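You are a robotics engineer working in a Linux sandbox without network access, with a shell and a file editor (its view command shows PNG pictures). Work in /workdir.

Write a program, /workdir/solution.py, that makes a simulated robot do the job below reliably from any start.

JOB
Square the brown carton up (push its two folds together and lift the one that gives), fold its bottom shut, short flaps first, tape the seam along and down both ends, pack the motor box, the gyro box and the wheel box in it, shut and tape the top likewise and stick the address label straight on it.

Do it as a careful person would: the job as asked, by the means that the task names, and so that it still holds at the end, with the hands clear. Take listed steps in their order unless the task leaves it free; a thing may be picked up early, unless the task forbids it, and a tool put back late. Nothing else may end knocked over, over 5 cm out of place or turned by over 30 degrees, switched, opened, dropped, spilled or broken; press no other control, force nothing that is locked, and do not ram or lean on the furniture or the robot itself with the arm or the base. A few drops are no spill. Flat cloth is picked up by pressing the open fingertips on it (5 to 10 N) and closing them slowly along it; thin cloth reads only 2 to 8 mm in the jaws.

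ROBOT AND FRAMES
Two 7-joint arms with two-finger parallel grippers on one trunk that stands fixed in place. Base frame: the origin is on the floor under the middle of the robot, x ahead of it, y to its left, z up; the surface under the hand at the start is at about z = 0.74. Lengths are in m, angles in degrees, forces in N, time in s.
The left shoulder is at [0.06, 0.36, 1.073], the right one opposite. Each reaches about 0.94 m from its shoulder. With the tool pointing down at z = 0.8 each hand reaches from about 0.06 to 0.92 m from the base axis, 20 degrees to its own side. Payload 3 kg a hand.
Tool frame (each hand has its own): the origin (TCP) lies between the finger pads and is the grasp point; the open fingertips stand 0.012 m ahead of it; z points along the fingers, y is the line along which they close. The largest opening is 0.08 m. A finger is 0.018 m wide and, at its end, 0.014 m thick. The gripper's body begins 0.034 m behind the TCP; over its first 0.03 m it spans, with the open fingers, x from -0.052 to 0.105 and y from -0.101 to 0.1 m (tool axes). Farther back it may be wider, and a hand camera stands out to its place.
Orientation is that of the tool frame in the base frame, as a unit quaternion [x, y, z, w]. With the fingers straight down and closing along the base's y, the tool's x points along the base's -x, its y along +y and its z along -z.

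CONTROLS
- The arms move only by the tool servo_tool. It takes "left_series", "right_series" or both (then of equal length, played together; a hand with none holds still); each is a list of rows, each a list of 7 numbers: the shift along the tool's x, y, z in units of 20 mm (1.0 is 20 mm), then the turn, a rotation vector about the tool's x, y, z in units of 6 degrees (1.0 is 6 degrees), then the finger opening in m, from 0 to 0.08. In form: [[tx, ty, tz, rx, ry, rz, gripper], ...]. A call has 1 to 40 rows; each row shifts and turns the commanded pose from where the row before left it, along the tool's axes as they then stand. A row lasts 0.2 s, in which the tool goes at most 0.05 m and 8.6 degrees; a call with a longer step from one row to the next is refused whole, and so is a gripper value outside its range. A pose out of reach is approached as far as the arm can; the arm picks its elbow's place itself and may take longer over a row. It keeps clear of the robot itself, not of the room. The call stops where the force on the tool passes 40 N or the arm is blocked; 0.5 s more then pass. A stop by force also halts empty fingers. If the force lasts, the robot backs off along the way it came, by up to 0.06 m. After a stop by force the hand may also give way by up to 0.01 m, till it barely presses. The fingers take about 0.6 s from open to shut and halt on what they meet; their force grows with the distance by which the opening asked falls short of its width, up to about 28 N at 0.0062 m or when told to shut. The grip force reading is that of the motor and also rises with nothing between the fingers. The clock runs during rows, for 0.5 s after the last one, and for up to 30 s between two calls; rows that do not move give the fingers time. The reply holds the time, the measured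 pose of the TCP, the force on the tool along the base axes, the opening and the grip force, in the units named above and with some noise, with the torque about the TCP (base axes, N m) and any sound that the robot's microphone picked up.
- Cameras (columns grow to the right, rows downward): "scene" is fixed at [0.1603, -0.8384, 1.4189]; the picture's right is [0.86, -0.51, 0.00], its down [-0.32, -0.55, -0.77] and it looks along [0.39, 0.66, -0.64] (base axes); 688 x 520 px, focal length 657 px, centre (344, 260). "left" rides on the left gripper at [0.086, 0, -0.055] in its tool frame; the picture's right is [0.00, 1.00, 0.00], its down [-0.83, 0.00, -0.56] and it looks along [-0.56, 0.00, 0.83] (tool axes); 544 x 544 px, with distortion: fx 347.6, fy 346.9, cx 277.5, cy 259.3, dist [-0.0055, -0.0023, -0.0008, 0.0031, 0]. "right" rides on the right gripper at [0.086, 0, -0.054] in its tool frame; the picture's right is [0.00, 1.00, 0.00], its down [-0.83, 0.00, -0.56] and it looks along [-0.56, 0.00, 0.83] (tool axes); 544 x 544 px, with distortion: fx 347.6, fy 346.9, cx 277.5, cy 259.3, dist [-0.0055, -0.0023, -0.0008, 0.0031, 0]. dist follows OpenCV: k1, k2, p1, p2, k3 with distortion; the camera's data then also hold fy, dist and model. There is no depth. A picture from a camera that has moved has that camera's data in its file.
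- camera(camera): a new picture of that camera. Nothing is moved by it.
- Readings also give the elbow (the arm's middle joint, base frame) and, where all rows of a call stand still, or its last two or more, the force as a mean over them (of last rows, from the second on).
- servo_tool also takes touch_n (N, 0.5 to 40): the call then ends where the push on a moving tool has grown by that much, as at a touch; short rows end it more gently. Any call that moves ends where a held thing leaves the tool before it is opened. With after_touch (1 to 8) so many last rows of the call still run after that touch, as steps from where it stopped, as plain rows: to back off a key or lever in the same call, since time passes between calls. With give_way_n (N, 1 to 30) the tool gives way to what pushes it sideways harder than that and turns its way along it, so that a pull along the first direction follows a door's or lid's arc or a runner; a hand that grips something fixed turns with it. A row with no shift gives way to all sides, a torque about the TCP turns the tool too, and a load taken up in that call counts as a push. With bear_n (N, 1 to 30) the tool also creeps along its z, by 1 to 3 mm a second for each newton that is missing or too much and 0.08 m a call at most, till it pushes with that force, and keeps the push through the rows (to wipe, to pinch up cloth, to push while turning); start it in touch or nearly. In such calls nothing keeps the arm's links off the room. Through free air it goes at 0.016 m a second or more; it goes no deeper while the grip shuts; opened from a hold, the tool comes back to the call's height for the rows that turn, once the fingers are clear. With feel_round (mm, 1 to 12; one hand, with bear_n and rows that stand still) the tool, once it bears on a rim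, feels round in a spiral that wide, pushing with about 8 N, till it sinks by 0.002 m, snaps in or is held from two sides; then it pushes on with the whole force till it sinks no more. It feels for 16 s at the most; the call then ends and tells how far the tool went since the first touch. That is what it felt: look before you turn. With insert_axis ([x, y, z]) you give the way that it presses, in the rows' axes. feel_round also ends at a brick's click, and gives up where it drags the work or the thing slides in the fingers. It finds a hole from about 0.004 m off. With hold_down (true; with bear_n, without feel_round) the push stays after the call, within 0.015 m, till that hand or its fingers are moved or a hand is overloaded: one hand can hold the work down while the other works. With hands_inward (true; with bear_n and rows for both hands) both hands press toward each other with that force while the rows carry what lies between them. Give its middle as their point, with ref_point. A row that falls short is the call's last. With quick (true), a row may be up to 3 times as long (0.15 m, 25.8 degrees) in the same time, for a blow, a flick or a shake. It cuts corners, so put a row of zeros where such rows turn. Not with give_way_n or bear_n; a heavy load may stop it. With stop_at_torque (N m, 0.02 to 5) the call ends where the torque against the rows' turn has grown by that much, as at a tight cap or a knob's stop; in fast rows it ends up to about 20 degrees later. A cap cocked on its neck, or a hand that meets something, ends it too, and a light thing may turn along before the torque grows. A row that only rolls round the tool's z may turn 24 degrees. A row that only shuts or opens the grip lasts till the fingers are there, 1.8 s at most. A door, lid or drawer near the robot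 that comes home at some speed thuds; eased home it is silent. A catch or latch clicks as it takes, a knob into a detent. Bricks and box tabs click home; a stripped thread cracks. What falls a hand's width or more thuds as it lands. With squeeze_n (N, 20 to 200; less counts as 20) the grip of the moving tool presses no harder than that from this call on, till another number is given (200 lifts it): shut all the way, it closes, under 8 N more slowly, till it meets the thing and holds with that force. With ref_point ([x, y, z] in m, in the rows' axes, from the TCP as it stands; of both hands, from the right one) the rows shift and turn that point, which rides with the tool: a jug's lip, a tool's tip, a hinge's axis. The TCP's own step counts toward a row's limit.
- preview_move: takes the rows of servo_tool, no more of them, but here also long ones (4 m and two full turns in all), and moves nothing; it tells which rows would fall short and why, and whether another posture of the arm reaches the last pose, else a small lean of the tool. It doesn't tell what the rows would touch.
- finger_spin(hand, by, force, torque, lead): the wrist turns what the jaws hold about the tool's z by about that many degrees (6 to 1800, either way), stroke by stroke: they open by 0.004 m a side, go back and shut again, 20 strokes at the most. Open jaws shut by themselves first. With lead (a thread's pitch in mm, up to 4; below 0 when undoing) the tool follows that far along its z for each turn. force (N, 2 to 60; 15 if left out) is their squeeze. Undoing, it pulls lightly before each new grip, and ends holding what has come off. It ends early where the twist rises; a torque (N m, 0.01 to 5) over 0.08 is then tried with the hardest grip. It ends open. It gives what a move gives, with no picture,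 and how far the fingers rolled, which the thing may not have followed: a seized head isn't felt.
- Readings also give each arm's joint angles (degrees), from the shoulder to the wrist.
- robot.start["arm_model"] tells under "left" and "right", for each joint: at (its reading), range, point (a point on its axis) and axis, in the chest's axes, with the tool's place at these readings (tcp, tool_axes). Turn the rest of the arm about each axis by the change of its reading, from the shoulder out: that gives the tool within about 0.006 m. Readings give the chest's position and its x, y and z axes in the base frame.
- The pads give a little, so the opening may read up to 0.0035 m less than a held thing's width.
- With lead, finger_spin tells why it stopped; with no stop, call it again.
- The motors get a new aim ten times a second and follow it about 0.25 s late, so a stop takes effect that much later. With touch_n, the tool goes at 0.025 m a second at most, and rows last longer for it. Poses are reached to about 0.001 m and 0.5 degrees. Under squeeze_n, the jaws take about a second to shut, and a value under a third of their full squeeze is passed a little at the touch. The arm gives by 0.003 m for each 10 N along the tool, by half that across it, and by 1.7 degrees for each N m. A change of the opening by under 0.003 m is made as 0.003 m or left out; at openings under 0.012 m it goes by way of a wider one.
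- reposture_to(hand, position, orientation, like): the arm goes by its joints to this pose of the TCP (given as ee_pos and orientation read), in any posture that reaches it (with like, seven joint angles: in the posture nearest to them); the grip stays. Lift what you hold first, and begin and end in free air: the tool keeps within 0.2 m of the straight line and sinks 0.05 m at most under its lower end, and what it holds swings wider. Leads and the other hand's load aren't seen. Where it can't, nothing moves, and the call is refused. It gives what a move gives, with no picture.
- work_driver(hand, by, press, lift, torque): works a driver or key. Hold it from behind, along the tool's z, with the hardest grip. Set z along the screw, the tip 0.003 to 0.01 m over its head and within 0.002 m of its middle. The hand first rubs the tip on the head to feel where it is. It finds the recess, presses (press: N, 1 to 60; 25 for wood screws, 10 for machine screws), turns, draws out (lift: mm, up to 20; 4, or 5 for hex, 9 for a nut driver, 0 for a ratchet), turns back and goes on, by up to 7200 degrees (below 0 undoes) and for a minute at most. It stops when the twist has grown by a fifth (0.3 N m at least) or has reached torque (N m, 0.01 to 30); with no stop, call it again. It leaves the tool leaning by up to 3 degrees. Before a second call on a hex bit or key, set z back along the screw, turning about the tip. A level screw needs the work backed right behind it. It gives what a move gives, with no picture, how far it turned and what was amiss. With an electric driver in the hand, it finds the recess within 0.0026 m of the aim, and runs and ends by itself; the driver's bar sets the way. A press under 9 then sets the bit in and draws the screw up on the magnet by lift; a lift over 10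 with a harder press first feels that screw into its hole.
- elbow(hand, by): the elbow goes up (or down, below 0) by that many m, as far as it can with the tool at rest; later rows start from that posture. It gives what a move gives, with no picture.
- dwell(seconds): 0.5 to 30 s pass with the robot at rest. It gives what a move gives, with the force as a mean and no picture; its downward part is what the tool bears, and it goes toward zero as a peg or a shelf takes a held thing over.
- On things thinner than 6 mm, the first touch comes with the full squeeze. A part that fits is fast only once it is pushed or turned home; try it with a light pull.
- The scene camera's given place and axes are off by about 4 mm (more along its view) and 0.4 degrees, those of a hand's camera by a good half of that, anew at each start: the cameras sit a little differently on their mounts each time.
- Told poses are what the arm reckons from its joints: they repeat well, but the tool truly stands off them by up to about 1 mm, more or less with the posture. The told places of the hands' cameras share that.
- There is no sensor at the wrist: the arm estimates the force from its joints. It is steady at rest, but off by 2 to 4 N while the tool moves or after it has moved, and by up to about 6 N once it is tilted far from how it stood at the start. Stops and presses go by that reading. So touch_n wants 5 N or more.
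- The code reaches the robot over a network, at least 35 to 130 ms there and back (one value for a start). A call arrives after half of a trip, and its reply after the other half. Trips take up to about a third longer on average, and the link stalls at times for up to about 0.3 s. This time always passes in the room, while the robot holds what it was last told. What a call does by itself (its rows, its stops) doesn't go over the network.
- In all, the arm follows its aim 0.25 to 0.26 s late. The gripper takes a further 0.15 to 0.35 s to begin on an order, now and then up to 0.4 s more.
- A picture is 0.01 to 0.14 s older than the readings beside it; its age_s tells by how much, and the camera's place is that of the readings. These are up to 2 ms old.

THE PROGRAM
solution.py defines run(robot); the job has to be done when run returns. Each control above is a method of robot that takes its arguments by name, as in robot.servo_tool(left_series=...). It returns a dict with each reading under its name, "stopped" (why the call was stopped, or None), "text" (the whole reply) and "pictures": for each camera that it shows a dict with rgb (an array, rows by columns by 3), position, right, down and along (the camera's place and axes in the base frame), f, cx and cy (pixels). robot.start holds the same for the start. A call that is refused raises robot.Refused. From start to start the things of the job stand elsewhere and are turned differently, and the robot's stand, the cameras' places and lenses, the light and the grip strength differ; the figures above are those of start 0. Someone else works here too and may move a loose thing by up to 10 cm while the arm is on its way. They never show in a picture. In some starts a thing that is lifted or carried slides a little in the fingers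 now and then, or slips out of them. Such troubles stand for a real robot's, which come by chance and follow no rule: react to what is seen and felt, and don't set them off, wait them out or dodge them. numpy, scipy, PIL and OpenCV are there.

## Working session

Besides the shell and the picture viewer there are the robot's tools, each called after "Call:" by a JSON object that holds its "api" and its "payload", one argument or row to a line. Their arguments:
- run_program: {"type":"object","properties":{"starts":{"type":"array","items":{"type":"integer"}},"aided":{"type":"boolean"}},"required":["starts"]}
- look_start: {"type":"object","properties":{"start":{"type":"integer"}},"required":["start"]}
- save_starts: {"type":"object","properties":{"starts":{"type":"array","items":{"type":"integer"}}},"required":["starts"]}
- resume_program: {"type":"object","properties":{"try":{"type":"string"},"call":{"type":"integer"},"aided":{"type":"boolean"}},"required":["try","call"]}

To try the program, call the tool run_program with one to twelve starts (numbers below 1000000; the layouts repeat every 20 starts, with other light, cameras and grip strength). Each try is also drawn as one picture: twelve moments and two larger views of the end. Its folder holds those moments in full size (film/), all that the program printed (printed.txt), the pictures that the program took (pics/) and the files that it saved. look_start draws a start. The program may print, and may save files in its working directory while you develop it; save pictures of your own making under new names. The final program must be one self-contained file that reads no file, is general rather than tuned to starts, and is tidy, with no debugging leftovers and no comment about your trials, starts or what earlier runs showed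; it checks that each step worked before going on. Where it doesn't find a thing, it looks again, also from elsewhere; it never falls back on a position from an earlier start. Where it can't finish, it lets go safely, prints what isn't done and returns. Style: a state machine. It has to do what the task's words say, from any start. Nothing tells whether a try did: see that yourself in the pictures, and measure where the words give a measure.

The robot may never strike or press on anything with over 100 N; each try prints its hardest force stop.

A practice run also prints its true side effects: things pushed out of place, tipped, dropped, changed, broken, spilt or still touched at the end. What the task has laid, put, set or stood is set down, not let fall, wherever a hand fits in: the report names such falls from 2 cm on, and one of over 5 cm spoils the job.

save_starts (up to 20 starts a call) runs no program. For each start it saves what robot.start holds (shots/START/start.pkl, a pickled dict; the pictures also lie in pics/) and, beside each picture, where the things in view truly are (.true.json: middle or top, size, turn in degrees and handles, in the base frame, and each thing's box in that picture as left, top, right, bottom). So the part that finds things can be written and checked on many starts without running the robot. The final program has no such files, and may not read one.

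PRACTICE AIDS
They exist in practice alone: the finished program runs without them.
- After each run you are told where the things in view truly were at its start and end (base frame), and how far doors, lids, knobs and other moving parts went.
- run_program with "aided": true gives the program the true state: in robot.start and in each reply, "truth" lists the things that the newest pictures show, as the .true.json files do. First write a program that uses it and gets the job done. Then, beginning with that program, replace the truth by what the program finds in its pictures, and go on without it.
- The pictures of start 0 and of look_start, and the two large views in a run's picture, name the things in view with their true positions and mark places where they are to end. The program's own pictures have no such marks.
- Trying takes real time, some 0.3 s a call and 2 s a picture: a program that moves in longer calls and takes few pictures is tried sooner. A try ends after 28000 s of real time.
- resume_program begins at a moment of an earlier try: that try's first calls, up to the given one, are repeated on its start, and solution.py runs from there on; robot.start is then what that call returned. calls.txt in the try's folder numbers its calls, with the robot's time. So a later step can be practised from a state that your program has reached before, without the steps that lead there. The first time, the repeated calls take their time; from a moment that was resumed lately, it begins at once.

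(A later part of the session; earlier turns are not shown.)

View /workdir/tmp/m.png

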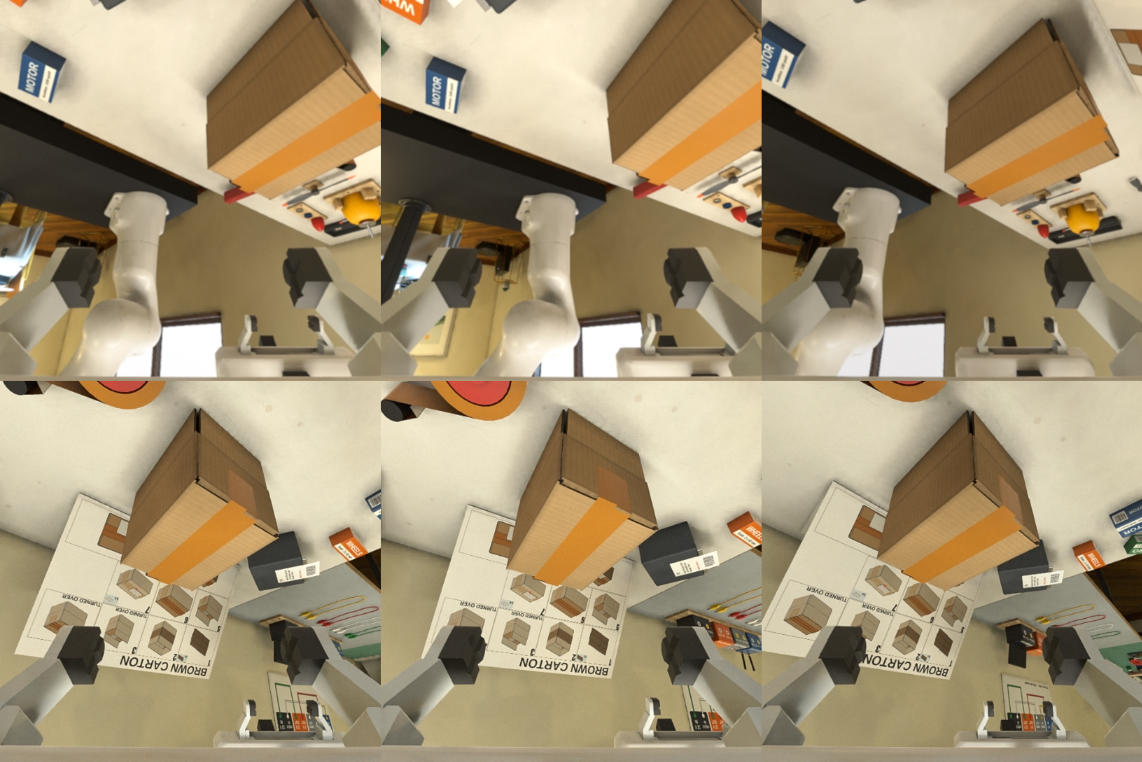

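```bash
cd /workdir; wc -c src/*; cat src/a_base.py src/b_arms.py src/c_moves.py | head -c 29000
```

```text
  5142 src/a_base.py
 11231 src/b_arms.py
 11273 src/c_moves.py
 21348 src/d_eyes.py
 18386 src/e_room.py
 37394 src/f_job.py
104774 total
"""Square, shut, tape, pack, close and label a carton with two arms."""

import math
import re
from collections import Counter
from contextlib import contextmanager, suppress
from functools import partial
from typing import NamedTuple

import cv2
import numpy as np
from scipy.optimize import least_squares, minimize
from scipy.spatial.transform import Rotation

# ---------------------------------------------------------------- geometry

X, Y, Z = np.eye(3)
ORIGIN = np.zeros(3)


def vec(*values):
    return np.array(values, float)


def unit(v):
    return v / np.linalg.norm(v)


def sin(degrees):
    return math.sin(math.radians(degrees))


def cos(degrees):
    return math.cos(math.radians(degrees))


def wrap(degrees, period=360):
    """The equal angle nearest to zero."""
    return (degrees + period / 2) % period - period / 2


def heading(v):
    return math.degrees(math.atan2(v[1], v[0]))


def ramp(value, low, high):
    """0 at low, 1 at high."""
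    return np.clip((value - low) / (high - low), 0, 1)


def span(start, stop, step):
    """Values after start, up to stop, at most step apart."""
    count = max(1, math.ceil(abs(stop - start) / step - 1e-9))
    return np.linspace(start, stop, count + 1)[1:]


def turned(axis, degrees):
    return cv2.Rodrigues(axis * math.radians(degrees))[0]


def axes(z, x):
    """The orientation with that z axis and its x axis nearest to x."""
    z = unit(z)
    x = unit(x - z * (x @ z))
    return np.column_stack([x, np.cross(z, x), z])


class Pose(NamedTuple):
    p: np.ndarray
    R: np.ndarray

    def __call__(self, points):
        return self.p + np.asarray(points) @ self.R.T

    def __matmul__(self, other):
        return Pose(self(other.p), self.R @ other.R)

    def inverse(self):
        return Pose(-self.p @ self.R, self.R.T)

    def shifted(self, shift):
        return Pose(self.p + shift, self.R)

    def blend(self, other, share):
        turn = Rotation.from_matrix(self.R.T @ other.R).as_rotvec()
        return Pose(self.p + share * (other.p - self.p), self.R @ cv2.Rodrigues(share * turn)[0])

    def angle_to(self, other):
        return math.degrees(math.acos(np.clip((np.trace(self.R.T @ other.R) - 1) / 2, -1, 1)))

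    @property
    def yaw(self):
        return heading(self.R[:, 0])


def place(x, y, z, yaw=0.0):
    return Pose(vec(x, y, z), turned(Z, yaw))


def twist(axis, degrees):
    return Pose(ORIGIN, turned(axis, degrees))


def apart(a, b):
    return np.linalg.norm((a.p - b.p)[:2])


def corners(low, high):
    return np.stack(np.meshgrid(*zip(low, high)), -1).reshape(-1, 3)


def circle(radius, count=48):
    return np.array([vec(radius * cos(angle), radius * sin(angle), 0) for angle in np.arange(count) * 360 / count])


def put(own, point, R):
    """The pose with orientation R whose own point lies at point."""
    return Pose(point - R @ own, R)


# ---------------------------------------------------------------- the things

TABLE = 0.74

# The carton's frame lies in the middle of its walls, x along the seam, z toward the end in work.
LENGTH, WIDTH = 0.095, 0.0675  # half of the inside
BOARD = 0.0035
FLAP = 0.067
SHORT_HINGE, LONG_HINGE, LID = 0.0415, 0.0455, 0.0465
ON_SIDE, ON_FLAPS, ON_BOTTOM = TABLE + 0.071, TABLE + 0.113, TABLE + LID  # heights of that middle
FLAT_LENGTH, FLAT_WIDTH = LENGTH + WIDTH, 0.1115

BOXES = {"motor box": vec(0.068, 0.048, 0.036), "gyro box": vec(0.060, 0.042, 0.026),
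         "wheel box": vec(0.086, 0.045, 0.030)}
FLOOR, STACK = 2 * BOARD - LID, 0.07  # in the carton's frame, and how high boxes may be stacked on it

# The gun's frame lies in its handle, x toward the roller, y toward the roll.
GUN_HEIGHT = TABLE + 0.029
HANDLE, HANDLE_END = corners((-0.1, -0.011, -0.012), (0.03, 0.011, 0.012)), -0.078 * X
ROLLER, ROLLER_RADIUS = vec(0.194, -0.033, 0), 0.012
NOSE = vec(0.2025, -0.0415, -0.028)
CREEP = 0.00033  # of the hanging gun out of the jaws, for each degree that it is levered in them
ROLL, ROLL_RADIUS = vec(0.0875, 0.0265, 0), 0.055
ROLL_RIMS = np.vstack([ROLL + circle(ROLL_RADIUS, 24) + side * 0.025 * Z for side in (-1, 1)])
# How the gun may come to rest, in a frame on the table under its roll, with x toward its nose.
GUN_RESTS = {name: put(ROLL, height * Z, turned(Y, pitch) @ turned(X, roll)) for name, height, pitch, roll in (
    ("upright", 0.029, 0, 0), ("on its back", 0.029, -4, 180),
    ("on its rim", 0.055, -22, -90), ("on its nose", 0.055, 50, -90), ("on its edge", 0.059, -6, 90))}
LYING = "upright", "on its back"
TAIL = 0.052  # of tape down each end

LEAFLET_LEAN, LEAFLET_TOP = 29.5, TABLE + 0.265


class Trouble(Exception):
    """A step did not go as it should."""


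class OutOfReach(Trouble):
    """A hand fell short of a pose."""

    def __str__(self):
        return f"the {self.args[0]} hand fell short"


class Lost(Trouble):
    """A thing has slipped out of the hands."""


class Unseen(Trouble):
    """A thing was not found in the pictures."""

    def __str__(self):
        return f"the {self.args[0]} was not found"


def expect(condition, trouble, kind=Trouble):
    if not condition:
        raise kind(trouble)


# ---------------------------------------------------------------- the arms

HANDS = LEFT, RIGHT = "left", "right"
SIDE = {LEFT: 1, RIGHT: -1}
SHOULDER = {hand: vec(0.06, 0.36 * SIDE[hand], 1.073) for hand in HANDS}
DOWN = axes(-Z, -X)
WRIST_MIDDLE = -45
CLEAR_HEIGHT = 1.04
PARK = {LEFT: Pose(vec(0.44, 0.24, 1.08), DOWN), RIGHT: Pose(vec(0.44, -0.52, 1.08), DOWN)}
PARK_JOINTS = {LEFT: [18, -25, 0, 145, 0, 60, 18], RIGHT: [-23, -23, 0, 143, 0, 60, -23]}
ELBOW_OUT = [-45, 55, 75, 96, -40, 80, -78]  # of the right arm, so that the left hand can work beside its forearm
WRIST_ACROSS = [45, 0, 0, 140, 115, 30, -135]  # of the left arm, so that its hand can point to the right


def hand_parts(opening):
    """Boxes that outline a hand: fingers, palm, motor, camera and wrist."""
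    return [((-0.009, opening / 2, -0.034), (0.009, opening / 2 + 0.015, 0.012)),
            ((-0.009, -opening / 2 - 0.015, -0.034), (0.009, -opening / 2, 0.012)),
            ((-0.019, -0.102, -0.15), (0.019, 0.102, -0.036)),
            ((-0.052, -0.016, -0.078), (-0.026, 0.016, -0.034)),
            ((0.067, -0.013, -0.075), (0.105, 0.013, -0.036)),
            ((-0.042, -0.042, -0.26), (0.042, 0.042, -0.1))]


def lean_and_spin(R):
    """Splits an orientation into a lean from the vertical and a spin from DOWN."""
    axis = np.cross(-Z, R[:, 2])
    size = np.linalg.norm(axis)
    lean = axis / size * math.atan2(size, -R[2, 2]) if size > 1e-9 else ORIGIN
    return lean, heading(-cv2.Rodrigues(-lean)[0] @ R[:, 0])


def wrist_angle(hand, pose, near=WRIST_MIDDLE):
    """About what the last joint reads at that pose, and the spin that goes with it."""
    bearing = heading(pose.p - SHOULDER[hand])
    angle = near + wrap(SIDE[hand] * (lean_and_spin(pose.R)[1] - bearing) - near)
    return angle, bearing + SIDE[hand] * angle


def within_reach(hand, pose):
    """That pose, drawn in or out if the arm would be stretched or folded up."""
    arm = pose(-0.23 * Z) - SHOULDER[hand]
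    out, limits = math.hypot(*arm[:2]), np.sqrt(np.maximum(vec(0.3, 0.76) ** 2 - arm[2] ** 2, 0))
    return pose.shifted((np.clip(out, *limits) - out) * unit(arm * (X + Y)))


class Arms:
    """Moves the hands through poses given in the base frame."""

    def __init__(self, robot):
        self.robot = robot
        self.reading = robot.start
        self.aim = {hand: self.pose(hand) for hand in HANDS}
        self.opening = {hand: float(np.clip(self.gap(hand), 0, 0.08)) for hand in HANDS}
        self.heard = ""
        self.trail = []

    def pose(self, hand):
        turn = Rotation.from_quat(self.reading[hand + "_orientation"])
        return Pose(vec(*self.reading[hand + "_ee_pos"]), turn.as_matrix())

    def gap(self, hand):
        return self.reading[hand + "_finger_gap"]

    def holds(self, hand):
        """Whether the shut fingers are kept apart by something thick."""
        return self.opening[hand] == 0 and self.gap(hand) > 0.012

    def squeeze(self):
        """By how much a thing between the hands keeps them farther apart than they were told to be."""
        return np.linalg.norm(self.pose(LEFT).p - self.pose(RIGHT).p) - np.linalg.norm(self.aim[LEFT].p - self.aim[RIGHT].p)

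    def order(self, control, **arguments):
        try:
            self.reading = getattr(self.robot, control)(**arguments)
        except self.robot.Refused as refusal:
            raise Trouble(f"the robot refused: {refusal}") from None
        self.heard += " ".join(str(value) for key, value in self.reading.items() if "heard" in key)

    def dwell(self, seconds):
        self.order("dwell", seconds=seconds)

    def settle(self, hands=HANDS):
        """Takes the measured poses for the commanded ones."""
        for hand in hands:
            self.aim[hand] = self.pose(hand)

    def rows(self, hand, poses):
        rows, last = [], self.aim[hand]
        for pose in poses:
            step = last.inverse() @ pose
            turn = Rotation.from_matrix(step.R).as_rotvec(degrees=True)
            rows.append([*map(float, step.p / 0.02), *map(float, turn / 6), self.opening[hand]])
            last = pose
        return rows

    def play(self, paths, **options):
        """One row for each pose. Tells whether a touch that was asked for ended it."""
        count = len(next(iter(paths.values())))
        for first in range(0, count, 40):
            part = {hand: path[first:first + 40] for hand, path in paths.items()}
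            holding = [hand for hand in part if self.holds(hand)]
            self.order("servo_tool", **{hand + "_series": self.rows(hand, path) for hand, path in part.items()}, **options)
            stopped = self.reading["stopped"] or ""
            row = re.search(r"row (\d+)", stopped)
            gone = int(row[1]) - 1 if row else 40
            self.trail.append(({hand: [self.aim[hand], *path[:gone]] for hand, path in part.items()}, dict(self.opening)))
            self.aim.update({hand: path[-1] for hand, path in part.items()})
            touched = "touch_n" in options and "force on the tool" in stopped
            short = [hand for hand in part if hand + " hand out of reach" in self.reading["text"]]
            if stopped or short:
                self.settle(HANDS if stopped and "changed by" not in stopped else part)
            if "left the tool" in stopped:
                self.dwell(1.5)
            expect(all(map(self.holds, holding)), "a thing has slipped out of the fingers", Lost)
            if touched:
                return True
            expect(not stopped, "a move was " + stopped.split(";")[0].split(" (the")[0])
            if short:
                raise OutOfReach(short[0])
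        return False

    def move(self, ways, opening=None, step=0.04, turn=8, **options):
        """Straight lines from pose to pose; with two hands, their poses are reached together."""
        if opening is not None:
            self.opening.update({hand: float(opening) for hand in ways})
        paths = {hand: [] for hand in ways}
        now = {hand: self.aim[hand] for hand in ways}
        for goals in zip(*ways.values()):
            goals = dict(zip(ways, goals))
            size = max(max(np.linalg.norm(goal.p - now[hand].p) / step, goal.angle_to(now[hand]) / turn)
                       for hand, goal in goals.items())
            for hand, goal in goals.items():
                paths[hand] += [now[hand].blend(goal, share) for share in span(0, 1, 1 / max(size, 1))]
            now = goals
        return self.play(paths, **options)

    def persist(self, ways, tries=3, **options):
        """Like move, but after a jolt has stopped the hands they go on from where they are."""
        try:
            self.move(ways, **options)
        except Trouble as trouble:
            if isinstance(trouble, Lost) or tries == 1:
                raise
            behind = np.sum([[np.linalg.norm(pose.p - self.aim[hand].p) for pose in way] for hand, way in ways.items()], 0)
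            self.persist({hand: way[behind.argmin():] for hand, way in ways.items()}, tries - 1, step=0.004)

    def shift(self, hands, by, **options):
        return self.move({hand: [self.aim[hand].shifted(by)] for hand in hands}, **options)

    def grip(self, hand, opening, **options):
        self.opening[hand] = float(opening)
        self.order("servo_tool", **{hand + "_series": self.rows(hand, [self.aim[hand]])}, **options)
        self.trail.append(({hand: [self.aim[hand]]}, dict(self.opening)))

    def set_down(self, hands):
        """Lowers what those hands hold till it touches, and lets it go."""
        for hand in filter(self.holds, hands):
            self.shift([hand], (TABLE + 0.014 - self.aim[hand].p[2]) * Z, touch_n=6)
            self.grip(hand, min(self.gap(hand) + 0.02, 0.08))

    @contextmanager
    def undone_on_trouble(self):
        """If something goes wrong within, the hands go back the way they came, and so put back what they hold."""
        self.trail = []
        try:
            yield
        except Lost:
            raise
        except Trouble:
            for ways, openings in self.trail[::-1]:
                for hand in ways:
                    if self.opening[hand] != openings[hand]:
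                        self.grip(hand, openings[hand])
                with suppress(OutOfReach):
                    self.move({hand: way[::-1] for hand, way in ways.items()}, step=0.02, turn=8.5)
            raise

    def flight(self, hand, goal, height):
        """Up, over and down, turning the way that the wrist allows."""
        start = self.aim[hand]
        spins = (wrist_angle(hand, start, self.reading[hand + "_joint angles"][6])[1],
                 wrist_angle(hand, goal)[1])
        leans = lean_and_spin(start.R)[0], lean_and_spin(goal.R)[0]
        ends = [pose.shifted(Z * max(0, height - pose.p[2])) for pose in (start, goal)]
        size = max(np.linalg.norm(ends[1].p - ends[0].p) / 0.045,
                   math.hypot(spins[1] - spins[0], math.degrees(np.linalg.norm(leans[1] - leans[0]))) / 7.5)
        over = [Pose(ends[0].p + share * (ends[1].p - ends[0].p),
                     cv2.Rodrigues(leans[0] + share * (leans[1] - leans[0]))[0]
                     @ turned(Z, spins[0] + share * (spins[1] - spins[0])) @ DOWN)
                for share in span(0, 1, 1 / max(size, 1))]
        return [ends[0]], over, [goal]

    def fly(self, goals, opening, height):
        ways = {hand: [] for hand in goals}
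        for legs in zip(*(self.flight(hand, goal, height) for hand, goal in goals.items())):
            count = max(map(len, legs))
            for hand, leg in zip(goals, legs):
                ways[hand] += leg + leg[-1:] * (count - len(leg))
        pace = 0.55 if any(map(self.holds, goals)) else 1
        self.move(ways, opening=opening, step=0.048 * pace, turn=8.4 * pace)

    def travel(self, goals, opening=None, height=CLEAR_HEIGHT):
        """Takes hands through free air, above that height; an arm that falls short draws back and starts anew."""
        try:
            self.fly(goals, opening, height)
        except OutOfReach as short:
            hand, = short.args
            if "other arm" in self.reading["text"]:
                self.shift([hand], 0.1 * SIDE[hand] * Y)
            else:
                self.reposture(hand, PARK[hand], PARK_JOINTS[hand])
            self.fly(goals, opening, height)

    def reposture(self, hand, pose, joints):
        """Takes a hand to that pose, with the arm's joints about at those angles."""
        self.order("reposture_to", hand=hand, position=pose.p.tolist(), like=joints,
                   orientation=Rotation.from_matrix(pose.R).as_quat().tolist())
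        if self.reading["stopped"]:
            self.settle()
            raise Trouble(f"the {hand} arm was stopped while it changed its posture")
        self.aim[hand] = pose

    def park(self, hands=HANDS):
        """Takes the hands out of the way, and elbows that have wandered back to their usual places."""
        self.travel({hand: PARK[hand] for hand in hands})
        for hand in hands:
            if np.abs(vec(*self.reading[hand + "_joint angles"]) - PARK_JOINTS[hand]).max() > 15:
                self.reposture(hand, PARK[hand], PARK_JOINTS[hand])

# ---------------------------------------------------------------- where the hands go
# Each function gives hand poses in the frame of the thing that is worked on.

NEAR_EDGE, FAR_EDGE = vec(0.009, 0, 0.012), vec(-0.009, 0, 0.012)  # of the fingertips, as from the camera
FINGER_WIDTH = 0.018
GUN_GRIP = Pose(0.017 * X, np.diag([-1.0, 1, -1]))
CLAMP_OPENING, HOLD_OPENING, GUN_OPENING, SHORT_OPENING = 0.03, 0.042, 0.05, 0.055
GRASP_SLACK = 0.02  # by which the jaws are wider than a box
LIGHT_SQUEEZE, BOX_SQUEEZE, FULL_SQUEEZE = 20, 24, 200
OVERBEND = 131  # the end walls' angle from which they spring back to square
FAR_LEAN = 5  # of the gun at the carton's far end


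def leaning(push, degrees, camera):
    """Fingers down and tipped toward push; camera tells the side on which the camera rides."""
    return axes(push * sin(degrees) - Z * cos(degrees), camera)


def at(frame, beats):
    """Turns a list of {hand: pose in that frame} into {hand: list of poses in the base frame}."""
    return {hand: [frame @ beat[hand] for beat in beats] for hand in beats[0]}


def at_left_fold(x, z):
    return put(FAR_EDGE, vec(x, 0, z), leaning(X, 5, -X))


def at_right_fold(x, z):
    return put(NEAR_EDGE, vec(x, 0, z), leaning(-X, 20, -X))


def backstop(rise=0.0, back=0.0):
    """The left fingertips behind the flat carton's left fold."""
    return at_left_fold(-FLAT_LENGTH - 0.0075 - back, rise)


def at_both_folds():
    return {LEFT: backstop(0.007), RIGHT: at_right_fold(FLAT_LENGTH + 0.01, 0.0082)}


def backing_off(rise):
    """The left hand's way from behind the fold, round the wall that leans on it."""
    return [{LEFT: backstop(rise + up, back)} for up, back in ((0, 0.02), (0.08, 0.03), (0.125, 0.03))]


def opening_arc(angle):
    """Where the right fold is led while the walls stand at that angle, and how the backstop rises.

    Past the ride angle the left wall leans on the left hand's body, and the carton slides away from it.
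    """
    ride, arm = 49.7, 0.0625
    leaned = max(angle, ride)
    x = 0.138 + 2 * WIDTH * (cos(angle) - 1) + np.interp(angle, (6, 22), (0, 0.008)) + arm * (cos(ride) - cos(leaned))
    z = 0.0082 + 2 * WIDTH * (sin(angle) - 0.035) - np.interp(angle, (50, 60), (0, 0.002))
    return x, z, arm * (sin(leaned) - sin(ride))


def on_top_wall(angle, rise=0.0):
    """Both hands on the tube's upper wall while the end walls stand at that angle, as from the lower wall."""
    x, z = 2 * WIDTH * cos(angle), 2 * WIDTH * sin(angle) + 0.004 + rise
    return {LEFT: at_left_fold(x - 0.072, z), RIGHT: at_right_fold(x + 0.072, z)}


def tube_hold(gap, rise=0.0):
    """Both hands from above on the end walls of the squared tube, which lies with its top flaps toward y.

    They are rolled, so that the two fingertips of each bear at different heights and keep the walls upright.
    """
    reach = LENGTH + BOARD + gap
    return {LEFT: put(FAR_EDGE, vec(-reach, 0, 0.044 + rise), turned(X, 20) @ leaning(X, 22, -X)),
            RIGHT: put(NEAR_EDGE, vec(reach, 0, 0.044 + rise), turned(X, -20) @ leaning(-X, 22, -X))}


def tube_clamp(gap):
    """Both hands from the sides on the tube's end walls, rolled so that they can tip it a quarter turn."""
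    down = Y * sin(55) - Z * cos(55)
    return {hand: put(NEAR_EDGE, vec(0, -0.018, 0.038) - inward * (LENGTH + BOARD + gap),
                      axes(inward * cos(18) + down * sin(18), inward))
            for hand, inward in ((LEFT, X), (RIGHT, -X))}


def flap_pinch(rise=0.0):
    """The right hand astride the upright right long flap."""
    return Pose(vec(0, -WIDTH - BOARD / 2, LONG_HINGE + FLAP - 0.016 + rise), DOWN)


def on_short_flaps(inside, height):
    """Each hand astride an end wall, its inner fingertip that far inside and above the hinge."""
    beat = {}
    for hand, inward in ((LEFT, X), (RIGHT, -X)):
        R = leaning(inward, 18, SIDE[hand] * Y) @ turned(Y, -18)
        finger = vec(0, math.copysign(SHORT_OPENING / 2, R[:, 1] @ inward), 0.012)
        beat[hand] = put(finger, inward * (inside - LENGTH) + Z * (SHORT_HINGE + height), R)
    return beat


def on_long_flaps(angle, rise=0.0, out=0.0):
    """The fingertips on the outside of the long flaps, folded in by that angle."""
    beat = {}
    for hand in HANDS:
        inward = -SIDE[hand] * Y
        R = leaning(inward, 22, -inward)
        along, face = inward * sin(angle) + Z * cos(angle), Z * sin(angle) - inward * cos(angle)
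        reach = FLAP * along + 0.019 * R[:, 2] if angle < -22 else 0.048 * along
        point = -inward * (WIDTH + out) + Z * (LONG_HINGE + rise) + reach + BOARD * face - SIDE[hand] * 0.02 * X
        beat[hand] = put(FAR_EDGE, point, R)
    return beat


def in_long_flaps(angle, rise=0.0):
    """The fingertips on the inside of the long flaps, folded in by that angle."""
    beat = {}
    for hand in HANDS:
        inward = -SIDE[hand] * Y
        point = (-inward * WIDTH + Z * (LONG_HINGE + rise) - SIDE[hand] * 0.02 * X
                 + 0.05 * (inward * sin(angle) + Z * cos(angle)))
        beat[hand] = put(NEAR_EDGE, point, leaning(inward, 20, -inward))
    return beat


def on_both_short_flaps(rise):
    """The left fingertips on both short flaps, out of the right long flap's sweep."""
    return put(NEAR_EDGE, vec(0, 0.04, SHORT_HINGE + rise), leaning(-Y, 12, Y))


def box_grip(size, rise=0.0):
    """A hand on the box's upper rim, a little toward the end at which its camera rides."""
    return Pose(vec(-0.014, 0, size[2] / 2 + 0.003 + rise), DOWN)


def touches_on(size):
    """The ways to set both fingertips on a top of that size and height, as far apart as it allows: each with its opening."""
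    top = (TABLE + size[2]) * Z
    for spin in range(0, 360, 30):
        room = min((size[0] - 0.018) / max(abs(sin(spin)), 0.1), (size[1] - 0.018) / max(abs(cos(spin)), 0.1))
        for touch in (put(0.012 * Z, top, DOWN), put(NEAR_EDGE, top, leaning(X, 18, -X))):
            yield twist(Z, spin) @ touch, room - 0.014


def in_carton(end, height):
    """A hand between the short flaps, toward that end (1 is far, -1 near), its camera toward the other."""
    return Pose(vec(0.029 * end, 0, height), axes(-Z, -end * X))


def across_seam(rise):
    """The left fingertips on both long flaps, near the robot's end, the wrist away from the right arm."""
    push = vec(cos(50), -sin(50), 0)
    return put(NEAR_EDGE, vec(-0.06, 0, LID + rise), leaning(push, 30, -push))


def across_far_end(rise):
    """The right fingertips on both long flaps alike, so that they don't turn the carton."""
    return put(NEAR_EDGE, vec(0.07, 0, LID + rise), leaning(-X, 30, -X))


def beside_seam(rise):
    """The left fingertips on the left edge of the lid, out of the gun's way."""
    return put(NEAR_EDGE, vec(-0.01, 0.058, LID + rise), leaning(-Y, 30, Y))


def gun_raised(gun, grip):
    """The hand's way while it raises the lying gun about its nose; held level, the gun would tip in the fingers."""
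    way = [gun @ put(NOSE, NOSE, turned(vec(cos(30), sin(30), 0), angle)) @ grip for angle in range(0, 56, 5)]
    return way[:4] + [within_reach(RIGHT, pose) for pose in way[4:] + [way[-1].shifted(vec(-0.06, 0, 0.08))]]


def at_handle_end(rest):
    """The hand on the lying gun, such that the gun's plate faces the camera once it hangs there."""
    camera = -X if rest == "upright" else X
    return Pose(GUN_RESTS[rest](HANDLE_END) + 0.003 * Z, leaning(camera, 12, camera))


def over_handle_end(ahead, rise, lean):
    return Pose(HANDLE_END + vec(ahead, 0, rise), leaning(-X, lean, -X))


def laying_down():
    """The hand's shifts while the gun, hanging by its handle's end, swings about its nose from the touch on."""
    length = NOSE[0] - HANDLE_END[0]
    return [length * vec(sin(10) - sin(angle), 0, cos(angle) - cos(10)) for angle in span(10, 45, 5)]


def gun_at(x, z, lean, skew=0.0):
    """The gun with its roller there, running toward the robot, its handle leaning back by that angle.

    The farther it leans, the more of the skew turns it to the left, about the roller's right end.
    """
    nose, roll = -Z * cos(lean) - X * sin(lean), X * cos(lean) - Z * sin(lean)
    R = turned(Z, skew * ramp(lean, -10, -45)) @ np.column_stack([nose, roll, np.cross(nose, roll)])
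    return put(ROLLER + 0.025 * Z, vec(x, -0.025, z), R)


def close_stations(*stations):
    """Stations of (x, z, lean, lever) on the way through those, close enough to keep the roller on its line."""
    found = []
    for start, stop in zip(stations, stations[1:]):
        size = max(math.hypot(*(stop - start)[:2]) / 0.007, abs(stop[2] - start[2]) / 3, abs(stop[3] - start[3]) / 2, 1)
        found += [start + share * (stop - start) for share in span(0, 1, 1 / size)]
    return found


def side_clamp(lean, gap):
    """Both hands on the long walls of the carton standing upright, leaning from above by that angle.

    With a lean below 0 they lean from below, and the fingertips' other edge bears.
    """
    beat = {}
    for hand in HANDS:
        inward = -SIDE[hand] * Y
        R = axes(inward * cos(lean) - Z * sin(lean), Z)
        edge, height = (NEAR_EDGE, 0.022) if lean >= 0 else (FAR_EDGE, 0.004)
        beat[hand] = put(edge, height * Z - inward * (WIDTH + BOARD + gap), R)
    return beat


CAMERA = Pose(vec(0.086, 0, -0.055), Rotation.from_matrix(
    np.column_stack([Y, vec(-0.828, 0, -0.561), vec(-0.561, 0, 0.828)])).as_matrix())


def viewpoint(target, bearing, elevation, distance):
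    """The hand whose camera sees the target from that bearing, clear of its own fingers."""
    back = vec(cos(bearing), sin(bearing), 0)
    eye = target + distance * (back * cos(elevation) + Z * sin(elevation))
    along = -back * cos(elevation - 8) - Z * sin(elevation - 8)
    return Pose(eye, axes(along, np.cross(back, Z))) @ CAMERA.inverse()


def on_label(x, z, pitch):
    """The left hand holding the label by the end from which the frame's x runs."""
    return Pose(vec(x, 0, z), axes(X * cos(pitch) - Z * sin(pitch), Y))


def label_press(x, z, lean=0):
    """The right fingertips side by side on the label, leaning away from the left hand."""
    return put(NEAR_EDGE if lean else 0.012 * Z, vec(x, 0, z), leaning(-X, lean, X))


def above(point, attempt=0):
    """A viewpoint over that point of the table; each further attempt looks from elsewhere."""
    bearing, elevation = ((180, 76), (150, 68), (210, 68))[attempt % 3]
    return viewpoint(vec(np.clip(point[0], 0.42, 0.7), point[1], TABLE), bearing, elevation, 0.42)


def around(pose, attempt=0):
    """Viewpoints for both hands, across opposite corners of the carton."""
    bearing = 65 + wrap(pose.yaw - 15, 90) + (0, -18, 18)[attempt % 3]
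    return {hand: viewpoint(pose.p, bearing - 180 * (hand == RIGHT), 48, 0.33 + 0.03 * (attempt > 0)) for hand in HANDS}


def from_the_right(pose):
    """A viewpoint for the right hand while the left one is at the carton."""
    return viewpoint(pose.p, pose.yaw - 80, 50, 0.33)


def facing_ends(pose, attempt=0):
    """Viewpoints from which the left hand sees the carton's lid and far end, the right hand its lid and near end."""
    bearing = pose.yaw + (36, 28, 44)[attempt % 3]
    return {hand: viewpoint(pose.p, bearing - 180 * (hand == RIGHT), 42, 0.37) for hand in HANDS}
```

```bash
cd /workdir; cat src/a_base.py src/b_arms.py src/c_moves.py | tail -c +29001
```

```text
(no output)
```

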